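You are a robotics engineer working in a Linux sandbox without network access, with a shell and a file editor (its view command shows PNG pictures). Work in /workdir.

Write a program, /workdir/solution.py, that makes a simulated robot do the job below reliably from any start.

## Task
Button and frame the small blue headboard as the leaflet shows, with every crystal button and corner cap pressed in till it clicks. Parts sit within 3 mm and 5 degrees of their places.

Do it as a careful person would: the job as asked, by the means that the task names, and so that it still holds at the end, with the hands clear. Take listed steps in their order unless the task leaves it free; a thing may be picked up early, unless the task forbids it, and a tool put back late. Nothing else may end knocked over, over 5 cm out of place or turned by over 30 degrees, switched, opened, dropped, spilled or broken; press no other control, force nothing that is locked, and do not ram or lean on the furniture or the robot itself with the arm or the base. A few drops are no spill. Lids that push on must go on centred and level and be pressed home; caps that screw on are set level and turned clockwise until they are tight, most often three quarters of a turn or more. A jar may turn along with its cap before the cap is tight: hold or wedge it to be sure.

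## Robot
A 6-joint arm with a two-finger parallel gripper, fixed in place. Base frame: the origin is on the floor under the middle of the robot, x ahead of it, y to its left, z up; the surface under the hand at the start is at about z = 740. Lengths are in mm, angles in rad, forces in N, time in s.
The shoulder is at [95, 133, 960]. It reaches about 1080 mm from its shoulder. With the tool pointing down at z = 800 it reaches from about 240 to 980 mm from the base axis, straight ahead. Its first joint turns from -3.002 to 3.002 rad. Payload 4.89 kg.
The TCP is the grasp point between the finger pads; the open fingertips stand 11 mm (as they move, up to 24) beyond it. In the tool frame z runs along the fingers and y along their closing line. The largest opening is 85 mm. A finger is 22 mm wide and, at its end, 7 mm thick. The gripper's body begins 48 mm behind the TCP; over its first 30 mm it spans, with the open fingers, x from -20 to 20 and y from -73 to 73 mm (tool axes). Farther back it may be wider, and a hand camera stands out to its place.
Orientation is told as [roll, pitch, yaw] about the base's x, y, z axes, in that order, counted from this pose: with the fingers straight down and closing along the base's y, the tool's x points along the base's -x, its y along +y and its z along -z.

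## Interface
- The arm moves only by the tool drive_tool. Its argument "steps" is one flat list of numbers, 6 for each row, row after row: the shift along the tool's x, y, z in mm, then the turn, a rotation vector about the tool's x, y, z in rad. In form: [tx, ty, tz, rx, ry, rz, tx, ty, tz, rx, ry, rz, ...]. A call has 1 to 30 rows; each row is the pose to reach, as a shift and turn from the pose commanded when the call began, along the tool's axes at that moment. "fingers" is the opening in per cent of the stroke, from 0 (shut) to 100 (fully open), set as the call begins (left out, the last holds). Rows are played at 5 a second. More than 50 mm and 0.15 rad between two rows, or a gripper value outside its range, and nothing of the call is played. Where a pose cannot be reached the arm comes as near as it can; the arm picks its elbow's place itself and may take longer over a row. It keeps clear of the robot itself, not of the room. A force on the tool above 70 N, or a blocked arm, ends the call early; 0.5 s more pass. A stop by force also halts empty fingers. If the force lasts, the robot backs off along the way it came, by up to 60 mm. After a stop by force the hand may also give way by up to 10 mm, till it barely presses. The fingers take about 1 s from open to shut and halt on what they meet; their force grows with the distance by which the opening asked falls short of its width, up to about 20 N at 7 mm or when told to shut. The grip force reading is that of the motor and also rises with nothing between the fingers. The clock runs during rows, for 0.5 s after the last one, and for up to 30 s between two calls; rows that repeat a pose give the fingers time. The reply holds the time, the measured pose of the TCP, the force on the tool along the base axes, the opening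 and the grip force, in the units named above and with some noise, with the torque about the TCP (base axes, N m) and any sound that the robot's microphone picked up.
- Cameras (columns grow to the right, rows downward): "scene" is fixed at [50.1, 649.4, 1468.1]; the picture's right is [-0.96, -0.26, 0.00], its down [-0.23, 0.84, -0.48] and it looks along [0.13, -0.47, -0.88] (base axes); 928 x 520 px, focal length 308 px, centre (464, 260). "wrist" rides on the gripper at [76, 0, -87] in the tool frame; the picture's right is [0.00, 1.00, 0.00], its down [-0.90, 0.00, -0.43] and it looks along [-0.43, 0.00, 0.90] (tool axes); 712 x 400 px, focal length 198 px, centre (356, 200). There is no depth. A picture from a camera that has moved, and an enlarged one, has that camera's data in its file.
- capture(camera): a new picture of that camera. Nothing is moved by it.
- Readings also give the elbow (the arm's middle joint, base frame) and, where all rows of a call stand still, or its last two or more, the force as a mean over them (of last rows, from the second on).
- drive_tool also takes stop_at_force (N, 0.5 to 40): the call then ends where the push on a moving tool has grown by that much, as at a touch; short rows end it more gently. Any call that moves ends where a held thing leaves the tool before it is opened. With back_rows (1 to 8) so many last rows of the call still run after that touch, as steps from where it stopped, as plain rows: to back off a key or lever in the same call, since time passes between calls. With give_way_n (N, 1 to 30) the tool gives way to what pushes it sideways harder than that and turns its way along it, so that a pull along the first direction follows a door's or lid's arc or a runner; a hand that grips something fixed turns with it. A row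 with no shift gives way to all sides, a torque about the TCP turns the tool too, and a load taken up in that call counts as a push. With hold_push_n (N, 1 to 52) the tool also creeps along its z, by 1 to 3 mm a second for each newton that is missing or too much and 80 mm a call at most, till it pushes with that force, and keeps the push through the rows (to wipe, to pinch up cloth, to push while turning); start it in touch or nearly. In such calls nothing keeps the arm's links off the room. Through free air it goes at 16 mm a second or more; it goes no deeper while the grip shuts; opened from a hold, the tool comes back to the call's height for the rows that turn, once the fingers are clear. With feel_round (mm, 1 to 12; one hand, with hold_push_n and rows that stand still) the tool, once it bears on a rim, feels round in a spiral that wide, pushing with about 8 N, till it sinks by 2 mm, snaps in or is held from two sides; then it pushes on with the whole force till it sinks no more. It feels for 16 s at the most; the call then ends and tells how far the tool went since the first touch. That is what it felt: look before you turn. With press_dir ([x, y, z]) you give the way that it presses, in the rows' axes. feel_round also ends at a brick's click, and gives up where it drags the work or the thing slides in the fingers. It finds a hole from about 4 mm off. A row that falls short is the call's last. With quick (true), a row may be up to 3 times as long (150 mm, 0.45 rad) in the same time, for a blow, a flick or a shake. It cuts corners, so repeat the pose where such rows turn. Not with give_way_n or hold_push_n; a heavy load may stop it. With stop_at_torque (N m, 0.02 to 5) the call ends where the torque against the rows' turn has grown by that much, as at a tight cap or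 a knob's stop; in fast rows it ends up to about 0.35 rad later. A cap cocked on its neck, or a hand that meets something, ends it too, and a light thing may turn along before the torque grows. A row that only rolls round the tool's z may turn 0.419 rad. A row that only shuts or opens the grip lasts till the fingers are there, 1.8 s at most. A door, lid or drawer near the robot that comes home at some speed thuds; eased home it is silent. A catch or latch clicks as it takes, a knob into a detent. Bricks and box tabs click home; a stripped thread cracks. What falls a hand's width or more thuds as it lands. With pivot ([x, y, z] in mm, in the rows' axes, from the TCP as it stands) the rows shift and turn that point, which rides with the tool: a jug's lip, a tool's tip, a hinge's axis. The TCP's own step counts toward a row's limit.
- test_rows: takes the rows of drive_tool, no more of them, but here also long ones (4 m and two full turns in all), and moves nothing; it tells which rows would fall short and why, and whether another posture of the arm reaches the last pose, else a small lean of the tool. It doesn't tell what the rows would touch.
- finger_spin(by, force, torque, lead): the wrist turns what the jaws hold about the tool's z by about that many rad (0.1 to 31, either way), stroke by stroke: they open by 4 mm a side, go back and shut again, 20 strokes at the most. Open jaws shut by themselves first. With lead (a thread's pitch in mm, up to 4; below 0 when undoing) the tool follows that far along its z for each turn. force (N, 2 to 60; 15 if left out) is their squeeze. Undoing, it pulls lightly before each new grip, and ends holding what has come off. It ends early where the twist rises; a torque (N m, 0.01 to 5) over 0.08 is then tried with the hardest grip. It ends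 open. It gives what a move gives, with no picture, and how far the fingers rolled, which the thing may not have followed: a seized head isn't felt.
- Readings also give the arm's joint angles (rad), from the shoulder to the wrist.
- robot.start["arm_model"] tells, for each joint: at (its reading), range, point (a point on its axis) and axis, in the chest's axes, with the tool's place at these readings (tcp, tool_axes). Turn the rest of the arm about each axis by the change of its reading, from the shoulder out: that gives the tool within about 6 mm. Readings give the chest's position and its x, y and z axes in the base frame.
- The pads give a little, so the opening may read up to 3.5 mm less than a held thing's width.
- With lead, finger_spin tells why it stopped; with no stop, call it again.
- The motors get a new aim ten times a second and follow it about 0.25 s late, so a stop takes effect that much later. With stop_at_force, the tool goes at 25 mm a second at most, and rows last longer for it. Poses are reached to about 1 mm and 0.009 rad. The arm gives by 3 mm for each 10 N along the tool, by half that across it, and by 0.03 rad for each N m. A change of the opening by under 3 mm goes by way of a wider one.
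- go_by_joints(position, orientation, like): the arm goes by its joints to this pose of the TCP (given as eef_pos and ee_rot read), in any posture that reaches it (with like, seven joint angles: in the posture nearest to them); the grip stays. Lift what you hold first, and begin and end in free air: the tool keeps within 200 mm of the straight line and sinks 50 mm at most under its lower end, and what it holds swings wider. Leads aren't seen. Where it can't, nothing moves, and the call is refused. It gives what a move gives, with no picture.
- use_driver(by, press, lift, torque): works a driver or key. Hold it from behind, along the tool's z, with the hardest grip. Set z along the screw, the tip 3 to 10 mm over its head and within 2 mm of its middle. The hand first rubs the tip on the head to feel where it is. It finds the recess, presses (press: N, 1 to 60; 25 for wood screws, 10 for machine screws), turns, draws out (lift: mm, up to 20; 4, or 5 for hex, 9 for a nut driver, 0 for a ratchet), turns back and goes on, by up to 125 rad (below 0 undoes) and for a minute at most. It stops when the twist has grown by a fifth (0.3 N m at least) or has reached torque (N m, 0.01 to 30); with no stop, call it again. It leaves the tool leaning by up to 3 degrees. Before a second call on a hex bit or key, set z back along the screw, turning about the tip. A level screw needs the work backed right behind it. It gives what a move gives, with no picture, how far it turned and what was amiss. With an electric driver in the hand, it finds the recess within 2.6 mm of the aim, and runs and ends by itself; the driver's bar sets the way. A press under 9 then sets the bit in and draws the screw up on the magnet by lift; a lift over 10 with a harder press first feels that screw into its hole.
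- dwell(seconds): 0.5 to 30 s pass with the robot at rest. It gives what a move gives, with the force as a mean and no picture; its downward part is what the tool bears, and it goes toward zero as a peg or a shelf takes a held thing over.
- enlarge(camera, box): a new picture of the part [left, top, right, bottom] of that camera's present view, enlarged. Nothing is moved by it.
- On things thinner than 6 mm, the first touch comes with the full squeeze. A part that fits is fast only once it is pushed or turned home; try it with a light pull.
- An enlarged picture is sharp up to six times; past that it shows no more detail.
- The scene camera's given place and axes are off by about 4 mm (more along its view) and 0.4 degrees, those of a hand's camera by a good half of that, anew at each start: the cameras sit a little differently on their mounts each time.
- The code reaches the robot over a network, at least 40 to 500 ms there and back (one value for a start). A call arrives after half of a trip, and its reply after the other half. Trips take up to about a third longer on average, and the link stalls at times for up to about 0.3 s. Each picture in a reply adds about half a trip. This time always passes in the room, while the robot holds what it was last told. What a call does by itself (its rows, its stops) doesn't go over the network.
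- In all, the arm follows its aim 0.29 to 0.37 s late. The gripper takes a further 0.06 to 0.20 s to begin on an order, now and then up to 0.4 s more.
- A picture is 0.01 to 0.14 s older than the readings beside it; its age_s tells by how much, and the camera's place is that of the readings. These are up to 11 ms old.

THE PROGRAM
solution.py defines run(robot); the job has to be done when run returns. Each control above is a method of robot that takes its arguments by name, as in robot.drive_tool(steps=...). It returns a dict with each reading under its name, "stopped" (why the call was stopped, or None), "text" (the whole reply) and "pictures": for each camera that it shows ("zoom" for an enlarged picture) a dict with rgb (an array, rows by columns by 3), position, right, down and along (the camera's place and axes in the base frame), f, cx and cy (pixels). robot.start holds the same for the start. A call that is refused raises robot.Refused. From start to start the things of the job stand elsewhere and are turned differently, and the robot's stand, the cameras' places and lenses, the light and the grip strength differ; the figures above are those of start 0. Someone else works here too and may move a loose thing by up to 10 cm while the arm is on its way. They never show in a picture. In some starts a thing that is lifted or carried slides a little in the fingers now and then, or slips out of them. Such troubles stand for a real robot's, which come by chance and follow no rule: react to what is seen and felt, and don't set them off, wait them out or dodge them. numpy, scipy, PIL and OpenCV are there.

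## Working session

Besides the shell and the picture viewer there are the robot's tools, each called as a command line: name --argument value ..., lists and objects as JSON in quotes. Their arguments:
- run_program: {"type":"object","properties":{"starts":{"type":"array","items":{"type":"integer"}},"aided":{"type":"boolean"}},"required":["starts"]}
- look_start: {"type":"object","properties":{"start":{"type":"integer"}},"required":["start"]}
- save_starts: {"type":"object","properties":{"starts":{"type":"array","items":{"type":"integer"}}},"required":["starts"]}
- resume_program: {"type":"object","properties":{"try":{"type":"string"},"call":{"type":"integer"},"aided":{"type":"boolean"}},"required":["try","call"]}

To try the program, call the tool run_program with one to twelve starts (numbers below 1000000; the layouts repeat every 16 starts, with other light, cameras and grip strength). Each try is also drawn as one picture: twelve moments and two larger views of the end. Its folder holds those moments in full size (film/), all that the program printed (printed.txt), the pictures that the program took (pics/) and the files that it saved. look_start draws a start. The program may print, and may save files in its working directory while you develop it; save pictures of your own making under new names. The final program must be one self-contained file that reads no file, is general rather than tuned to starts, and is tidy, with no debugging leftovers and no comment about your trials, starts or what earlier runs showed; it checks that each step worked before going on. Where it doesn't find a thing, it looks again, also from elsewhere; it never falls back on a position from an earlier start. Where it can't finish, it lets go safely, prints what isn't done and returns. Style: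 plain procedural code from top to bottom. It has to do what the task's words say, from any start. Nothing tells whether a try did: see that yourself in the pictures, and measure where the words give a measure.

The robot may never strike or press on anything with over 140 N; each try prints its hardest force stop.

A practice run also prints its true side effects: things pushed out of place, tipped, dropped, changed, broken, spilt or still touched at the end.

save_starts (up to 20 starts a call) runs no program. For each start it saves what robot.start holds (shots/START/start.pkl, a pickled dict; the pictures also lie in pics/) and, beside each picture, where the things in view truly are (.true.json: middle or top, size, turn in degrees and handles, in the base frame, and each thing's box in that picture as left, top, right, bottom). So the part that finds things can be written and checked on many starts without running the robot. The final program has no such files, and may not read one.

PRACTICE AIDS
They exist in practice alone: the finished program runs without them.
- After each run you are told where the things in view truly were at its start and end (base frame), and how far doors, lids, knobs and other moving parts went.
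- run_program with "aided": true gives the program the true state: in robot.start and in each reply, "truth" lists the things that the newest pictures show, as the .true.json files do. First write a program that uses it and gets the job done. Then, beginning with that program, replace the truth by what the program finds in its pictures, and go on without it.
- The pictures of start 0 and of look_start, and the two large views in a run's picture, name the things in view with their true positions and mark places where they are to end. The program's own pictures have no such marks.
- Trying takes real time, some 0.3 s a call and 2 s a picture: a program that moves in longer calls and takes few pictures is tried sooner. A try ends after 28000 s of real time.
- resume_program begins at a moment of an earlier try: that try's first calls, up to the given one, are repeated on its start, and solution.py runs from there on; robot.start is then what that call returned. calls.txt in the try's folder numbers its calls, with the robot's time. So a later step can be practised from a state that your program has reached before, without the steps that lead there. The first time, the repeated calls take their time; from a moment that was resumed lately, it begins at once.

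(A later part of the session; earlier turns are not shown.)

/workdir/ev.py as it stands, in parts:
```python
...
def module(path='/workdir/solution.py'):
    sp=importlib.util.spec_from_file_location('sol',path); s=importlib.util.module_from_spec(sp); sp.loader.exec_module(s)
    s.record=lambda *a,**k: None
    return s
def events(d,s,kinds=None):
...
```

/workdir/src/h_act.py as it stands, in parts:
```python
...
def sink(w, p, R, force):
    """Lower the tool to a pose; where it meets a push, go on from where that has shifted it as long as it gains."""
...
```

run_program --starts '[128,127,3]' --aided true

```text
start 128: the program crashed; ended at 2329 s after 1701 calls; force stops 0; side effects: none; picture: runs/033_start128/film.png
truly, at the start (base frame, mm): long frame rail middle [813.0, 47.0, 752.0], turned -134.0 degrees; short frame rail middle [474.0, 155.0, 752.0], turned -36.0 degrees; long frame rail middle [946.0, 58.0, 752.0], turned 38.0 degrees; short frame rail middle [790.0, 113.0, 752.0], turned 48.0 degrees; clear crystal button middle [303.0, 489.0, 754.0], turned 105.0 degrees; clear crystal button middle [221.0, 492.0, 754.0], turned -111.0 degrees; clear crystal button middle [180.0, 484.0, 754.0], turned -44.0 degrees; clear crystal button middle [188.0, 611.0, 754.0], turned -70.0 degrees; clear crystal button middle [345.0, 397.0, 754.0], turned 142.0 degrees; clear crystal button middle [272.0, 392.0, 754.0], turned 21.0 degrees; amber crystal button middle [509.0, 641.0, 754.0], turned -113.0 degrees; amber crystal button middle [291.0, 668.0, 754.0], turned -94.0 degrees; amber crystal button middle [462.0, 477.0, 754.0], turned 89.0 degrees; amber crystal button middle [574.0, 573.0, 754.0], turned 148.0 degrees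; corner cap middle [258.0, 441.0, 748.0], turned -124.0 degrees; corner cap middle [128.0, 501.0, 748.0], turned -63.0 degrees
truly, at the end (base frame, mm): long frame rail middle [512.0, 228.0, 764.0], turned -45.0 degrees; short frame rail middle [474.0, 155.0, 752.0], turned -36.0 degrees; long frame rail middle [668.0, 385.0, 764.0], turned 135.0 degrees; short frame rail middle [790.0, 113.0, 752.0], turned 48.0 degrees; clear crystal button middle [581.0, 393.0, 768.0], turned 73.0 degrees; clear crystal button middle [503.0, 315.0, 768.0], turned 29.0 degrees; clear crystal button middle [662.0, 234.0, 768.0], turned -91.0 degrees; clear crystal button middle [518.0, 378.0, 768.0], turned -115.0 degrees; clear crystal button middle [599.0, 219.0, 768.0], turned -179.0 degrees; clear crystal button middle [677.0, 297.0, 768.0], turned -7.0 degrees; amber crystal button middle [566.0, 330.0, 768.0], turned -154.0 degrees; amber crystal button middle [614.0, 282.0, 768.0], turned -141.0 degrees; amber crystal button middle [629.0, 345.0, 768.0], turned 71.0 degrees; amber crystal button middle [551.0, 267.0, 768.0], turned 27.0 degrees; corner cap middle [258.0, 441.0, 748.0], turned -124.0 degrees; corner cap middle [128.0, 501.0, 748.0], turned -63.0 degrees
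1  0.2  2.3]
  press 14 height -0.3 [-0.4 -1.1  0. ] True True
JOB 9 clear button 2044.4
 look 1509 [338. 132.] 
 look 1515 [-392. -130.] ?but [-392 -130] t180 m0.82 e[-1.7 -0.2 -0.5]
  grasp ('aside', 'lean 59 T 120 open 42 room 2.8')
  hover 0.83 [-0.   0.2 -0. ]
  down [-0.3  0.1 -0. ] [-0.5 -0.5 -0.8] False
  grip 29.5 [-0.4  0.2  0.4]
  lay [-294.  225.] tilt 70.0 lean 50.0 drop 0.6
  laid [0.5 0.5 2.9] [-0.7  0.3  1.1] True
 look 1542 [-275.  231.] clbut [-283  228] t50 m0.61 e[-1.1  0.2 -1.3]
  grasp ('direct', 'lean 24 T 25 open 42 room 4.2')
  hover 0.64 [0.  0.3 0. ]
  down [0.2 0.3 0.1] [ 0.  -0.4  1.1] False
  grip 29.7 [ 0.1 -0.3  0.6]
  hold 1561 0.58 [-0.2 -0.4 -0.4] [0. 0. 0.] [-69 -55] t0 m0.58 e[ 0.1 -0.4 -1.4]
  insert (0, 0) height 6.2 stop 5.0 [1.8 1.9 0.3] False False lean 25.0
  seated 0.89 [0.1 0.2 0.8]
  press 14 height -0.2 [-0.6 -0.2  1.4] True True
JOB 10 long rail 2155.3
 look 1582 [428.  78.] lon [428  77] t0 m0.88 e[-1.9  0.   0.2]
  grasp ('direct', 'lean 0 T 0 open 40 room 13.9')
  hover 0.99 [0. 0. 0.]
  down [ 0.2  0.2 -0.8] [ 0.2 -0.9  0. ] False
  grip 28.1 [-0.4 -0.1  0.3]
    sink 27.3 [-0.6 -1.  13.8] [0.4 0.4 0.4]
    sink 13.8 [-0.2 -0.9 13.8] [-0.2 -0.7  0.5]
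  insert (0, 0) height 16.8 stop 3.0 [-0.2 -0.7  0.5] True False lean 0.0
  insert (1.3, 0) height 3.8 stop 3.0 [1.9 0.2 2.1] False False lean 0.0
  press 8 height -0.8 [0.  0.  0.3] True False
JOB 11 long rail 2221.4
FAULT place shifted
 look 1626 [341. -25.] lon [341 -25] t0 m0.89 e[-1.5  0.2  0.2]
  grasp ('direct', 'lean 0 T 0 open 40 room 13.9')
  hover 1.0 [0. 0. 0.]
  down [ 0.6 -0.9  0.1] [0.1 0.6 0.2] False
  grip 28.2 [ 0.2 -0.6  1.3]
    sink 29.9 [-1.2  0.2 29.8] [0.3 0.6 0.7]
  insert (0, 0) height 33.8 stop 4.0 [0.3 0.6 0.7] True False lean 0.0
    sink 29.9 [-0.1 -0.  29.9] [ 0.7 -0.2  1.7]
  insert (1.3, 0) height 33.9 stop 4.0 [ 0.7 -0.2  1.7] True False lean 0.0
    sink 29.8 [ 0.3  0.2 29.8] [-0.6 -0.4  4. ]
  insert (-1.3, 0) height 33.8 stop 4.0 [-0.6 -0.4  4. ] True False lean 0.0
    sink 28.1 [-2.9  0.7 14.2] [-2.5  3.   2.1]
    sink 14.2 [-2.4 -0.7 11.4] [-3.7 -0.2 -0.9]
    sink 11.4 [-1.9 -1.4  1.7] [-3.6 -4.8  3.1]
  insert (2.8, 0) height 5.7 stop 4.0 [-3.6 -4.8  3.1] False False lean 0.0
  press 8 height -0.7 [-0.3  0.3  0.5] True False
JOB 12 short rail 2308.8
FAULT place shifted
 look 1691 [279.   6.] sho [279   6] t0 m0.90 e[-1.1  0.   0.2]
  grasp ('direct', 'lean 0 T 0 open 40 room 13.9')
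  hover 0.99 [0. 0. 0.]
call limit

start 127: the program ran to its end; ended at 1399 s after 1064 calls; force stops 0; side effects: none; picture: runs/033_start127/film.png
truly, at the start (base frame, mm): long frame rail middle [822.0, 165.0, 752.0], turned 60.0 degrees; short frame rail middle [981.0, 56.0, 752.0], turned -147.0 degrees; long frame rail middle [904.0, 119.0, 752.0], turned 45.0 degrees; short frame rail middle [523.0, 249.0, 752.0], turned -37.0 degrees; clear crystal button middle [354.0, 450.0, 754.0], turned 162.0 degrees; clear crystal button middle [429.0, 835.0, 754.0], turned -91.0 degrees; clear crystal button middle [512.0, 774.0, 754.0], turned 23.0 degrees; clear crystal button middle [223.0, 713.0, 754.0], turned -80.0 degrees; clear crystal button middle [465.0, 542.0, 754.0], turned 41.0 degrees; clear crystal button middle [410.0, 487.0, 754.0], turned 108.0 degrees; amber crystal button middle [212.0, 578.0, 754.0], turned 99.0 degrees; amber crystal button middle [309.0, 533.0, 754.0], turned -108.0 degrees; amber crystal button middle [379.0, 581.0, 754.0], turned -49.0 degrees; amber crystal button middle [276.0, 634.0, 754.0], turned 1.0 degrees; corner cap middle [245.0, 776.0, 748.0], turned -55.0 degrees; corner cap middle [537.0, 715.0, 748.0], turned 147.0 degrees
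truly, at the end (base frame, mm): long frame rail middle [822.0, 165.0, 752.0], turned 60.0 degrees; short frame rail middle [981.0, 56.0, 752.0], turned -147.0 degrees; long frame rail middle [904.0, 119.0, 752.0], turned 45.0 degrees; short frame rail middle [523.0, 249.0, 752.0], turned -37.0 degrees; clear crystal button middle [354.0, 450.0, 754.0], turned 162.0 degrees; clear crystal button middle [429.0, 835.0, 754.0], turned -91.0 degrees; clear crystal button middle [512.0, 774.0, 754.0], turned 23.0 degrees; clear crystal button middle [223.0, 713.0, 754.0], turned -80.0 degrees; clear crystal button middle [465.0, 542.0, 754.0], turned 41.0 degrees; clear crystal button middle [410.0, 487.0, 754.0], turned 108.0 degrees; amber crystal button middle [663.0, 450.0, 768.0], turned 71.0 degrees; amber crystal button middle [308.0, 541.0, 754.0], turned 56.0 degrees; amber crystal button middle [649.0, 388.0, 768.0], turned -77.0 degrees; amber crystal button middle [706.0, 142.0, 750.0], turned -85.0 degrees; corner cap middle [245.0, 776.0, 748.0], turned -55.0 degrees; corner cap middle [537.0, 715.0, 748.0], turned 147.0 degrees
                                                                                                                                                                                                                                                                                                                                                                                                                                                                                                                                                                                                                                                                                                                                                                                                                                                                                                                                                                                                                                                                                                                                                                                                                                                                                         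                                                                                                                                                                                                                                                                                                                                                                                                                                                                                                                                                                                                                                                                                                                                                                                                                                                                                                                                                                                                                                                                                                                                                                                                                                                                                                       end

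start 3: the program ran to its end; ended at 1554 s after 1206 calls; force stops 0; side effects: none; picture: runs/033_start3/film.png
truly, at the start (base frame, mm): long frame rail middle [910.0, 47.0, 752.0], turned 45.0 degrees; short frame rail middle [766.0, 82.0, 752.0], turned 42.0 degrees; long frame rail middle [1020.0, 31.0, 752.0], turned 40.0 degrees; short frame rail middle [886.0, 128.0, 752.0], turned -134.0 degrees; clear crystal button middle [341.0, 453.0, 754.0], turned -42.0 degrees; clear crystal button middle [477.0, 265.0, 754.0], turned 180.0 degrees; clear crystal button middle [264.0, 523.0, 754.0], turned 54.0 degrees; clear crystal button middle [433.0, 421.0, 754.0], turned -157.0 degrees; clear crystal button middle [531.0, 688.0, 754.0], turned 153.0 degrees; clear crystal button middle [587.0, 590.0, 754.0], turned 15.0 degrees; amber crystal button middle [332.0, 732.0, 750.0], turned -175.0 degrees; amber crystal button middle [307.0, 675.0, 754.0], turned 98.0 degrees; amber crystal button middle [343.0, 517.0, 754.0], turned -139.0 degrees; amber crystal button middle [445.0, 738.0, 754.0], turned -153.0 degrees; corner cap middle [447.0, 383.0, 748.0], turned -171.0 degrees; corner cap middle [675.0, 510.0, 748.0], turned -53.0 degrees
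truly, at the end (base frame, mm): long frame rail middle [910.0, 47.0, 752.0], turned 45.0 degrees; short frame rail middle [766.0, 82.0, 752.0], turned 42.0 degrees; long frame rail middle [1020.0, 31.0, 752.0], turned 40.0 degrees; short frame rail middle [886.0, 128.0, 752.0], turned -134.0 degrees; clear crystal button middle [341.0, 453.0, 754.0], turned -42.0 degrees; clear crystal button middle [477.0, 265.0, 754.0], turned 180.0 degrees; clear crystal button middle [264.0, 523.0, 754.0], turned 54.0 degrees; clear crystal button middle [433.0, 421.0, 754.0], turned -157.0 degrees; clear crystal button middle [531.0, 688.0, 754.0], turned 153.0 degrees; clear crystal button middle [587.0, 590.0, 754.0], turned 15.0 degrees; amber crystal button middle [371.0, 380.0, 754.0], turned 91.0 degrees; amber crystal button middle [470.0, 792.0, 754.0], turned -108.0 degrees; amber crystal button middle [699.0, 345.0, 768.0], turned -170.0 degrees; amber crystal button middle [685.0, 282.0, 768.0], turned 161.0 degrees; corner cap middle [447.0, 383.0, 748.0], turned -171.0 degrees; corner cap middle [675.0, 510.0, 748.0], turned -53.0 degrees
                                                                                                                                                                                                                                                                                                                                                                                                                                                                                                                                                                                                                                                                                                                                                                                                                                                                                                                                                                                                                                                                                                                                                                                                                                                                                      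                                                                                                                                                                                                                                                                                                                                                                                                                                                                                                                                                                                                                                                                                                                                                                                                                                                                                                                                                                                                                                                                                                                                                                                                                                                                                                          end
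```

```bash
cd /workdir; for s in 3 127 128; do echo == $s; grep -A1 '^fit' runs/033_start$s/printed.txt | tail -2 | tr -d '\n' | cut -c1-170; echo; grep 'JOB\|Not fin' runs/033_start$s/printed.txt | tr '\n' ';' | cut -c1-600; echo; done; sed -n '/^JOB 0/,$p' runs/033_start3/printed.txt | grep -v '^  bar\|^    [a-z?]*\(but\|cap\|lon\|sho\)\|hints' | cut -c1-140 | head -90
```

```text
== 3
fit 96 96 0.135 [-1.351800e+00 -9.470000e-02  1.311200e+00 -1.300000e-03  1.300000e-03  3.500000e-03  6.602488e+02  3.052231e+02  7.674948e+02 -7.851000e-01]

JOB 0 amber button 76.0;JOB 1 amber button 151.4;Not finished: no amber button could be fitted. Still to fit: 3 x amber button, 6 x clear button, 2 x long rail, 2 x short rail, 4 x cap;

== 127
fit 95 94 0.144 [ 1.079200e+00 -4.710000e-02 -8.621000e-01  1.200000e-03  3.000000e-03 -3.500000e-03  6.249937e+02  4.121674e+02  7.677580e+02 -7.848000e-01]

JOB 0 amber button 79.1;JOB 1 amber button 157.1;Not finished: no amber button could be fitted. Still to fit: 3 x amber button, 6 x clear button, 2 x long rail, 2 x short rail, 4 x cap;

== 128
fit 94 90 0.159 [-2.044400e+00  2.580200e+00  1.307900e+00 -5.200000e-03 -1.500000e-03 -2.200000e-03  5.876699e+02  3.063314e+02  7.681597e+02 -7.862000e-01]

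JOB 0 amber button 80.1;JOB 1 amber button 158.9;JOB 2 amber button 1463.0;JOB 3 amber button 1663.1;JOB 4 clear button 1716.2;JOB 5 clear button 1764.0;JOB 6 clear button 1898.9;JOB 7 clear button 1949.5;JOB 8 clear button 1998.7;JOB 9 clear button 2044.4;JOB 10 long rail 2155.3;JOB 11 long rail 2221.4;JOB 12 short rail 2308.8;

JOB 0 amber button 76.0
 look 58 [-373.  -75.] ambut [-373  -75] t0 m0.81 e[ 0.3 -1.  -0.5]
  grasp ('direct', 'lean 0 T 0 open 42 room 17.5')
  hover 0.69 [0. 0. 0.]
  down [-0.2  0.5  0.1] [ 0.1 -1.   0.5] False
  grip 30.1 [-0.1  0.1 -0.5]
  hold? 0.76 0.85
  hold 77 0.76 [-0.  -1.1 -0.4] [0. 0. 0.] [ 1 55] t0 m0.76 e[-0.2 -1.   0.5]
    sink 9.7 [-0.5  0.7  2.7] [-4.2  1.4  4.6]
  insert (0, 0) height 4.7 stop 2.0 [-4.2  1.4  4.6] False False lean 0.0
  seated 0.87 [ 0.1 -0.2  2.6]
  press 14 height 0.1 [-0.3  0.1  0.8] True True
JOB 1 amber button 151.4
 look 97 [-457.  153.] ambut [-457  153] t0 m0.79 e[ 0.5 -1.5 -1. ]
  grasp ('direct', 'lean 0 T 0 open 42 room 17.0')
  hover 0.8 [0. 0. 0.]
  down [-0.6 -0.3  1.2] [ 0.2  0.4 -0.7] False
  grip 30.0 [0.  0.8 0.1]
  hold 116 0.68 [-0.  -0.8 -1. ] [0. 0. 0.] [35  0] t0 m0.68 e[-0.6 -0.5 -0.3]
    sink 8.3 [0.  0.8 0.3] [-3.   2.1  1.7]
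  insert (0, 0) height 3.3 stop 3.0 [-3.   2.1  1.7] False False lean 0.0
  seated 0.89 [0.  0.  2.6]
  press 14 height 0.5 [ 0.1 -0.2  0.7] True True
FAULT press result hidden True
  aim socket 0.26 [ 2.7 -4.4  0. ]
  in place? 0.79 [0.3 0.  0.7] amber
  seated 0.84 [ 0.4 -0.4  1. ]
  press 14 height 0.4 [0.5 0.4 0.6] True True
FAULT press result hidden True
SURVEY call 178 table [-595. -230.] [595. 365.] holder [-336.   39.] leaflet [ -2. 216.]
 look 184 [35.  0.] 
 look 188 [-510.   11.] ambut [-510   11] t0 m0.78 e[ 0.1 -1.3 -0.5]
  grasp ('direct', 'lean 0 T 0 open 42 room 17.5')
  hover 0.79 [ 0.  -0.5  0. ]
  down [ 0.6 -0.1 -0. ] [-0.4 -0.1 -1.3] False
  grip 29.8 [ 0.4 -0.4 -0.3]
  hold? 0.64 0.8
  hold 204 0.8 [-2.2 -1.1  2.2] [0.5 0.  0. ] [35 -1] t0 m0.80 e[ 1.6 -0.6 -2.2]
    sink 25.7 [-0.7  1.2 25.7] [0.2 0.4 0.8]
  insert (0, 0) height 25.7 stop 0.0 [0.2 0.4 0.8] True False lean 0.0
  hold 213 0.77 [ 0.  -0.9 -1.2] [0. 0. 0.] [34  0] t0 m0.77 e[ 1.3 -0.4 -1.2]
    sink 26.8 [ 0.5 -0.4 26.9] [ 0.1 -0.1  0.8]
  insert (0, 0) height 26.9 stop 0.0 [ 0.1 -0.1  0.8] True False lean 0.0
  hold 222 0.75 [-0.  -1.   1.3] [0. 0. 0.] [35  0] t0 m0.75 e[ 2.  -1.3 -2.6]
    sink 25.4 [-1.2 -0.9 25.4] [ 0.4 -1.3  0.2]
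  insert ((1.8), (0.0)) height 25.4 stop 0.0 [ 0.4 -1.3  0.2] True False lean 0.0
  hold 231 0.76 [ 0.  -0.9 -0.9] [0. 0. 0.] [34  0] t0 m0.76 e[ 1.2 -1.3 -1.3]
    sink 26.4 [-1.  -0.5 26.3] [ 0.  -0.2  0.5]
  insert ((0.5562305898749055), (1.7119017293312764)) height 26.3 stop 0.0 [ 0.  -0.2  0.5] True False lean 0.0
  hold 240 0.71 [ 0.  -1.2 -0.3] [0. 0. 0.] [34 -1] t0 m0.71 e[ 1.1 -0.6 -1.4]
    sink 26.5 [-0.9 -0.5 26.5] [-0.4 -0.3  0.3]
  insert ((-1.4562305898749053), (1.0580134541264519)) height 26.5 stop 0.0 [-0.4 -0.3  0.3] True False lean 0.0
  hold 249 0.71 [ 0.  -0.9  0. ] [0. 0. 0.] [34 -1] t0 m0.71 e[ 1.7 -0.5 -1.1]
    sink 26.6 [-1.5 -0.4 26.7] [ 0.4  0.3 -0.5]
  insert ((-1.4562305898749057), (-1.0580134541264514)) height 26.7 stop 0.0 [ 0.4  0.3 -0.5] True False lean 0.0
  hold 258 0.77 [-0.  -0.8  0. ] [0. 0. 0.] [34 -1] t0 m0.77 e[ 1.3 -0.8 -1.5]
    sink 26.7 [-1.  -1.2 26.4] [0.3 0.5 0.5]
  insert ((0.556230589874905), (-1.7119017293312766)) height 26.4 stop 0.0 [0.3 0.5 0.5] True False lean 0.0
  lay [-475.  207.] tilt 0.0 lean 0.0 drop 0.0
  laid [ 0.5 -0.3  0.3] [-0.2  0.   0.2] False
  aim socket 0.25 [ 3.2 -4.1  0. ]
  in place? 0.76 [0.6 0.  0.1] amber
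  seated 0.83 [ 0.2 -0.2  1.5]
  press 14 height 0.5 [-1.   1.  -0.5] True False
  press 26 height 0.4 [-0.3 -0.7  2.9] True False
  press 36 height 0.2 [-5.3 -1.8 31.2] False False
 look 299 [-528.   69.] ambut [-527   70] t50 m0.79 e[ 0.7 -0.9 -1.1]
  grasp ('direct', 'lean 24 T 25 open 42 room 5.1')
  hover 0.72 [-0.4 -0.  -0.2]
  down [-0.3  0.4  1.2] [ 0.2 -0.9 -1. ] False
  grip 29.5 [-0.1 -0.1 -0.2]
  hold 318 0.84 [-0.3 -0.3  0.7] [0. 0. 0.] [33  0] t0 m0.84 e[ 0.9 -1.3 -0.8]
    sink 22.6 [ 0.4  1.8 22.6] [1.2 0.1 0.7]
  insert (0, 0) height 27.6 stop 5.0 [1.2 0.1 0.7] True False lean 25.0
  hold 327 0.87 [ 0.2 -0.6 -0.5] [0. 0. 0.] [34  0] t0 m0.87 e[ 1.4 -1.5  0.1]
    sink 23.1 [-2.1  2.8 23.3] [0.1 0.7 1.2]
  insert (0, 0) height 28.2 stop 5.0 [0.1 0.7 1.2] True False lean 25.0
  hold 336 0.84 [ 0.3 -0.3 -0.5] [0. 0. 0.] [33  1] t0 m0.84 e[ 0.8 -1.5  0.4]
    sink 22.7 [-0.2  2.1 22.7] [1.  0.  0.4]
  insert ((1.8), (0.0)) height 28.7 stop 6.0 [1.  0.  0.4] True False lean 25.0
  hold 345 0.86 [-0.2 -0.6  0.4] [0. 0. 0.] [32  0] t0 m0.86 e[ 0.8 -0.9  0.3]
    sink 23.1 [ 0.8  2.5 23. ] [-0.6 -0.3  0.5]
  insert ((0.5562305898749055), (1.7119017293312764)) height 28.0 stop 5.0 [-0.6 -0.3  0.5] True False lean 25.0
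  hold 354 0.8 [ 0.2 -0.6 -0.5] [0. 0. 0.] [34  0] t0 m0.80 e[ 0.8 -0.9  0.2]
    sink 22.3 [ 0.2  2.8 22.3] [-0.3 -0.2  1.4]
  insert ((-1.4562305898749053), (1.0580134541264519)) height 28.3 stop 6.0 [-0.3 -0.2  1.4] True False lean 25.0
  hold? 0.71 0.83
  hold 363 0.71 [ 0.2 -0.5 -0.4] [0. 0. 0.] [33  0] t0 m0.71 e[ 1.  -1.1  0.5]
    sink 22.7 [-0.1  1.9 22.7] [0.1 1.  1. ]
  insert ((-1.4562305898749057), (-1.0580134541264514)) height 28.7 stop 6.0 [0.1 1.  1. ] True False lean 25.0
```

```bash
cd /workdir && cat > q18.py <<'E'
import ev, glob, re, numpy as np
np.set_printoptions(precision=2,suppress=True)
s=ev.module(); A=[]
num=lambda t:np.array([float(x) for x in t.split()])
for d in sorted(glob.glob('runs/0[123]*')):
    if d[5:8] not in ('011','012','013','022','026','030','033'): continue
    try: H={e.n:e for e in ev.events(d,s,['hold'])}
    except Exception as x: continue
    t=open(d+'/printed.txt').read(); r=[]
    for m in re.finditer(r'  hold (\d+) \S+ \[([^\]]*)\].*\n(?:    sink.*\n)*  insert \(0, 0\) height (\S+) stop (\S+) \[([^\]]*)\] (\w+) \w+ lean (\S+)',t):
        e=H.get(int(m[1]))
        if e and float(m[3])<6 and m[6]=='False' and not float(m[7])>10:
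            f=num(m[5])@e.w.R; r.append((num(m[2])[1],f[1],num(m[2])[0],f[0]))
    if len(r)>2: r=np.array(r); print(d[5:],len(r),'hold y %.2f±%.2f  force y %.2f±%.2f | hold x %.2f force x %.2f±%.2f'%(r[:,0].mean(),r[:,0].std(),r[:,1].mean(),r[:,1].std(),r[:,2].mean(),r[:,3].mean(),r[:,3].std())); A.append(r.mean(0))
A=np.array(A); print(np.corrcoef(A[:,0],A[:,1])[0,1],np.polyfit(A[:,0],A[:,1],1))
E
python3 q18.py; sed -n '/^JOB 2/,/^JOB 6/p' runs/033_start128/printed.txt | grep -v '^  bar\|^    [a-z?]*\(but\|cap\|lon\|sho\)\|hints\|hover\|down\|sink\|hold' | cut -c1-120
```

```text
011_start10 10 hold y 0.69±0.52  force y 0.25±1.45 | hold x 0.16 force x -0.41±1.44
011_start2 9 hold y -0.59±0.28  force y 0.30±1.72 | hold x -0.46 force x 0.70±2.21
011_start4 8 hold y 1.20±0.23  force y -0.42±1.80 | hold x 0.24 force x 0.63±1.41
011_start6 9 hold y 0.20±0.36  force y -1.03±1.85 | hold x 0.19 force x -0.48±0.81
011_start7 12 hold y -0.37±0.43  force y -0.28±1.04 | hold x -0.58 force x -0.29±1.05
011_start8 9 hold y 0.21±0.59  force y -0.43±1.59 | hold x 0.43 force x -0.39±2.06
012_start0 8 hold y -0.47±0.33  force y 0.20±0.70 | hold x -0.33 force x 0.39±0.89
012_start11 8 hold y -0.69±0.90  force y 0.57±1.17 | hold x -0.49 force x -0.22±1.32
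012_start13 8 hold y 1.06±0.39  force y 0.07±1.92 | hold x 0.40 force x 0.63±1.27
012_start14 9 hold y -1.00±0.30  force y -0.31±1.96 | hold x -0.40 force x 0.69±1.96
012_start4 9 hold y 1.00±0.34  force y -0.00±1.52 | hold x 0.36 force x 0.34±0.96
012_start5 10 hold y -0.12±0.44  force y -0.62±0.82 | hold x -0.08 force x 0.43±1.41
012_start9 8 hold y 0.51±0.20  force y -0.47±0.84 | hold x 0.06 force x -0.47±1.08
013_start12 10 hold y 0.15±0.54  force y 0.21±0.90 | hold x 0.02 force x -0.08±1.34
013_start15 7 hold y -0.46±0.53  force y 1.33±1.01 | hold x 0.00 force x 0.08±1.05
013_start19 6 hold y 0.30±0.45  force y -0.74±1.20 | hold x 0.00 force x 0.56±1.60
013_start21 8 hold y -0.48±0.28  force y 1.54±1.85 | hold x 0.00 force x 0.93±1.39
013_start3 7 hold y -0.67±0.42  force y 0.50±1.38 | hold x -0.24 force x 0.68±1.45
022_start105 9 hold y 0.96±0.38  force y -0.40±0.42 | hold x 0.02 force x -0.48±1.52
022_start107 7 hold y 0.94±0.18  force y -0.48±0.81 | hold x 0.00 force x 0.64±1.76
022_start108 11 hold y -1.28±0.35  force y 1.83±1.36 | hold x -0.03 force x 0.53±1.52
022_start109 5 hold y -0.84±0.14  force y 0.08±1.79 | hold x 0.00 force x 1.65±1.07
022_start110 5 hold y 0.68±0.40  force y -0.58±0.87 | hold x 0.00 force x 0.24±0.34
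022_start111 7 hold y -0.19±0.31  force y 1.13±1.60 | hold x -0.01 force x -0.09±1.46
030_start128 9 hold y -0.24±1.05  force y -1.23±1.46 | hold x -0.01 force x -0.22±1.79
033_start128 9 hold y 0.37±0.77  force y 0.41±1.67 | hold x 0.00 force x -0.12±1.68
-0.46589974370317394 [-0.51  0.07]
JOB 2 amber button 1463.0
 look 1091 [-396.  230.] ambut [-396  229] t0 m0.75 e[-1.8  0.3 -1.5]
  grasp ('direct', 'lean 0 T 0 open 42 room 15.9')
  grip 29.7 [ 0.4 -0.3  0.1]
  insert (0, 0) height 3.2 stop 2.0 [2.1 0.3 2.9] False False lean 0.0
FAULT press skipped
  aim socket 0.29 [-2.  -3.2  0. ]
  in place? 0.8 [ 1.  -0.3  1.7] amber
FAULT press skipped
  grip 29.1 [-0.8  0.1  1.5]
  pull [-0.3  0.   8.3] [ 0.1  0.4 -0.6] None
  lay [-395.  230.] tilt 0.0 lean 0.0 drop 0.0
  laid [-0.1  0.   0.5] [ 0.2  0.  -0.6] False
 look 1183 [-276.  229.] ambut [-276  229] t0 m0.79 e[-1.3  0.4 -1.5]
  grasp ('direct', 'lean 0 T 0 open 42 room 15.9')
  grip 29.6 [-0.2 -0.6  0. ]
  insert (0, 0) height 4.5 stop 2.0 [ 1.  -0.8  4.9] False False lean 0.0
  seated 0.89 [ 0.1 -0.2  2.3]
  press 14 height -0.1 [-0.4 -0.3  2.1] True True
JOB 3 amber button 1663.1
 look 1223 [-397.  230.] ambut [-397  230] t0 m0.73 e[-0.9  0.6 -0.5]
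  grasp ('direct', 'lean 0 T 0 open 42 room 16.9')
  grip 28.8 [-0.5 -0.5 -0.3]
  insert (0, 0) height 4.4 stop 2.0 [0.6 0.4 0.1] True False lean 1.0
FAULT press skipped once
  aim socket 0.29 [ 6.9 -5.6  0. ]
  in place? 0.8 [0.7 0.3 1.4] amber
  seated 0.83 [ 0.2 -0.2  2.9]
  press 14 height -0.3 [-0.4 -0.9  1.5] True True
JOB 4 clear button 1716.2
 look 1262 [-285. -164.] cap [-329 -139] t0 m1.15 e[-1.1  0.1  0.7] | clbut [-285 -164] t0 m0.72 e[-2.1 -0.1  0.5]
  grasp ('direct', 'lean 0 T 0 open 42 room 17.0')
  grip 29.7 [ 0.1  0.3 -0.1]
  insert (0, 0) height 1.3 stop 1.0 [1.6 3.4 1.3] False False lean 0.0
  seated 0.83 [ 0.3 -0.4  2. ]
  press 14 height -0.1 [-1.7  0.2  0.1] True True
JOB 5 clear button 1764.0
FAULT place shifted
 look 1297 [-237. -108.] clbut [-237 -108] t0 m0.76 e[-1.2  0.5  0. ]
  grasp ('direct', 'lean 0 T 0 open 42 room 17.4')
  grip 30.2 [-0.2  0.4 -0.1]
  insert (0, 0) height 13.2 stop 0.0 [0.7 0.5 1. ] True False lean 0.0
  insert (0, 0) height 15.6 stop 3.0 [ 0.5 -0.2  1.3] True False lean 0.0
  insert ((1.8), (0.0)) height 15.0 stop 2.0 [-1.1  1.1  0.9] True False lean 0.0
  insert ((0.5562305898749055), (1.7119017293312764)) height 15.0 stop 2.0 [0.2 0.  1. ] True False lean 0.0
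  lay [-275.  230.] tilt 0.0 lean 0.0 drop 0.0
  laid [-0.2  0.5  0.5] [-0.3  0.4 -0.7] True
  aim socket 0.99 [-3.2 -3.2  0. ]
 look 1364 [-332.  -73.] clbut [-332  -73] t0 m0.78 e[-1.6  0.5 -0.5]
  grasp ('direct', 'lean 0 T 0 open 42 room 16.9')
  grip 29.6 [-0.2  0.3  0.3]
  insert (0, 0) height 4.1 stop 1.0 [ 0.2 -1.7  5.3] False False lean 0.0
  seated 0.86 [-0.1  0.2  2.6]
  press 14 height -0.1 [ 0.3 -0.8  1.1] True True
JOB 6 clear button 1898.9
```

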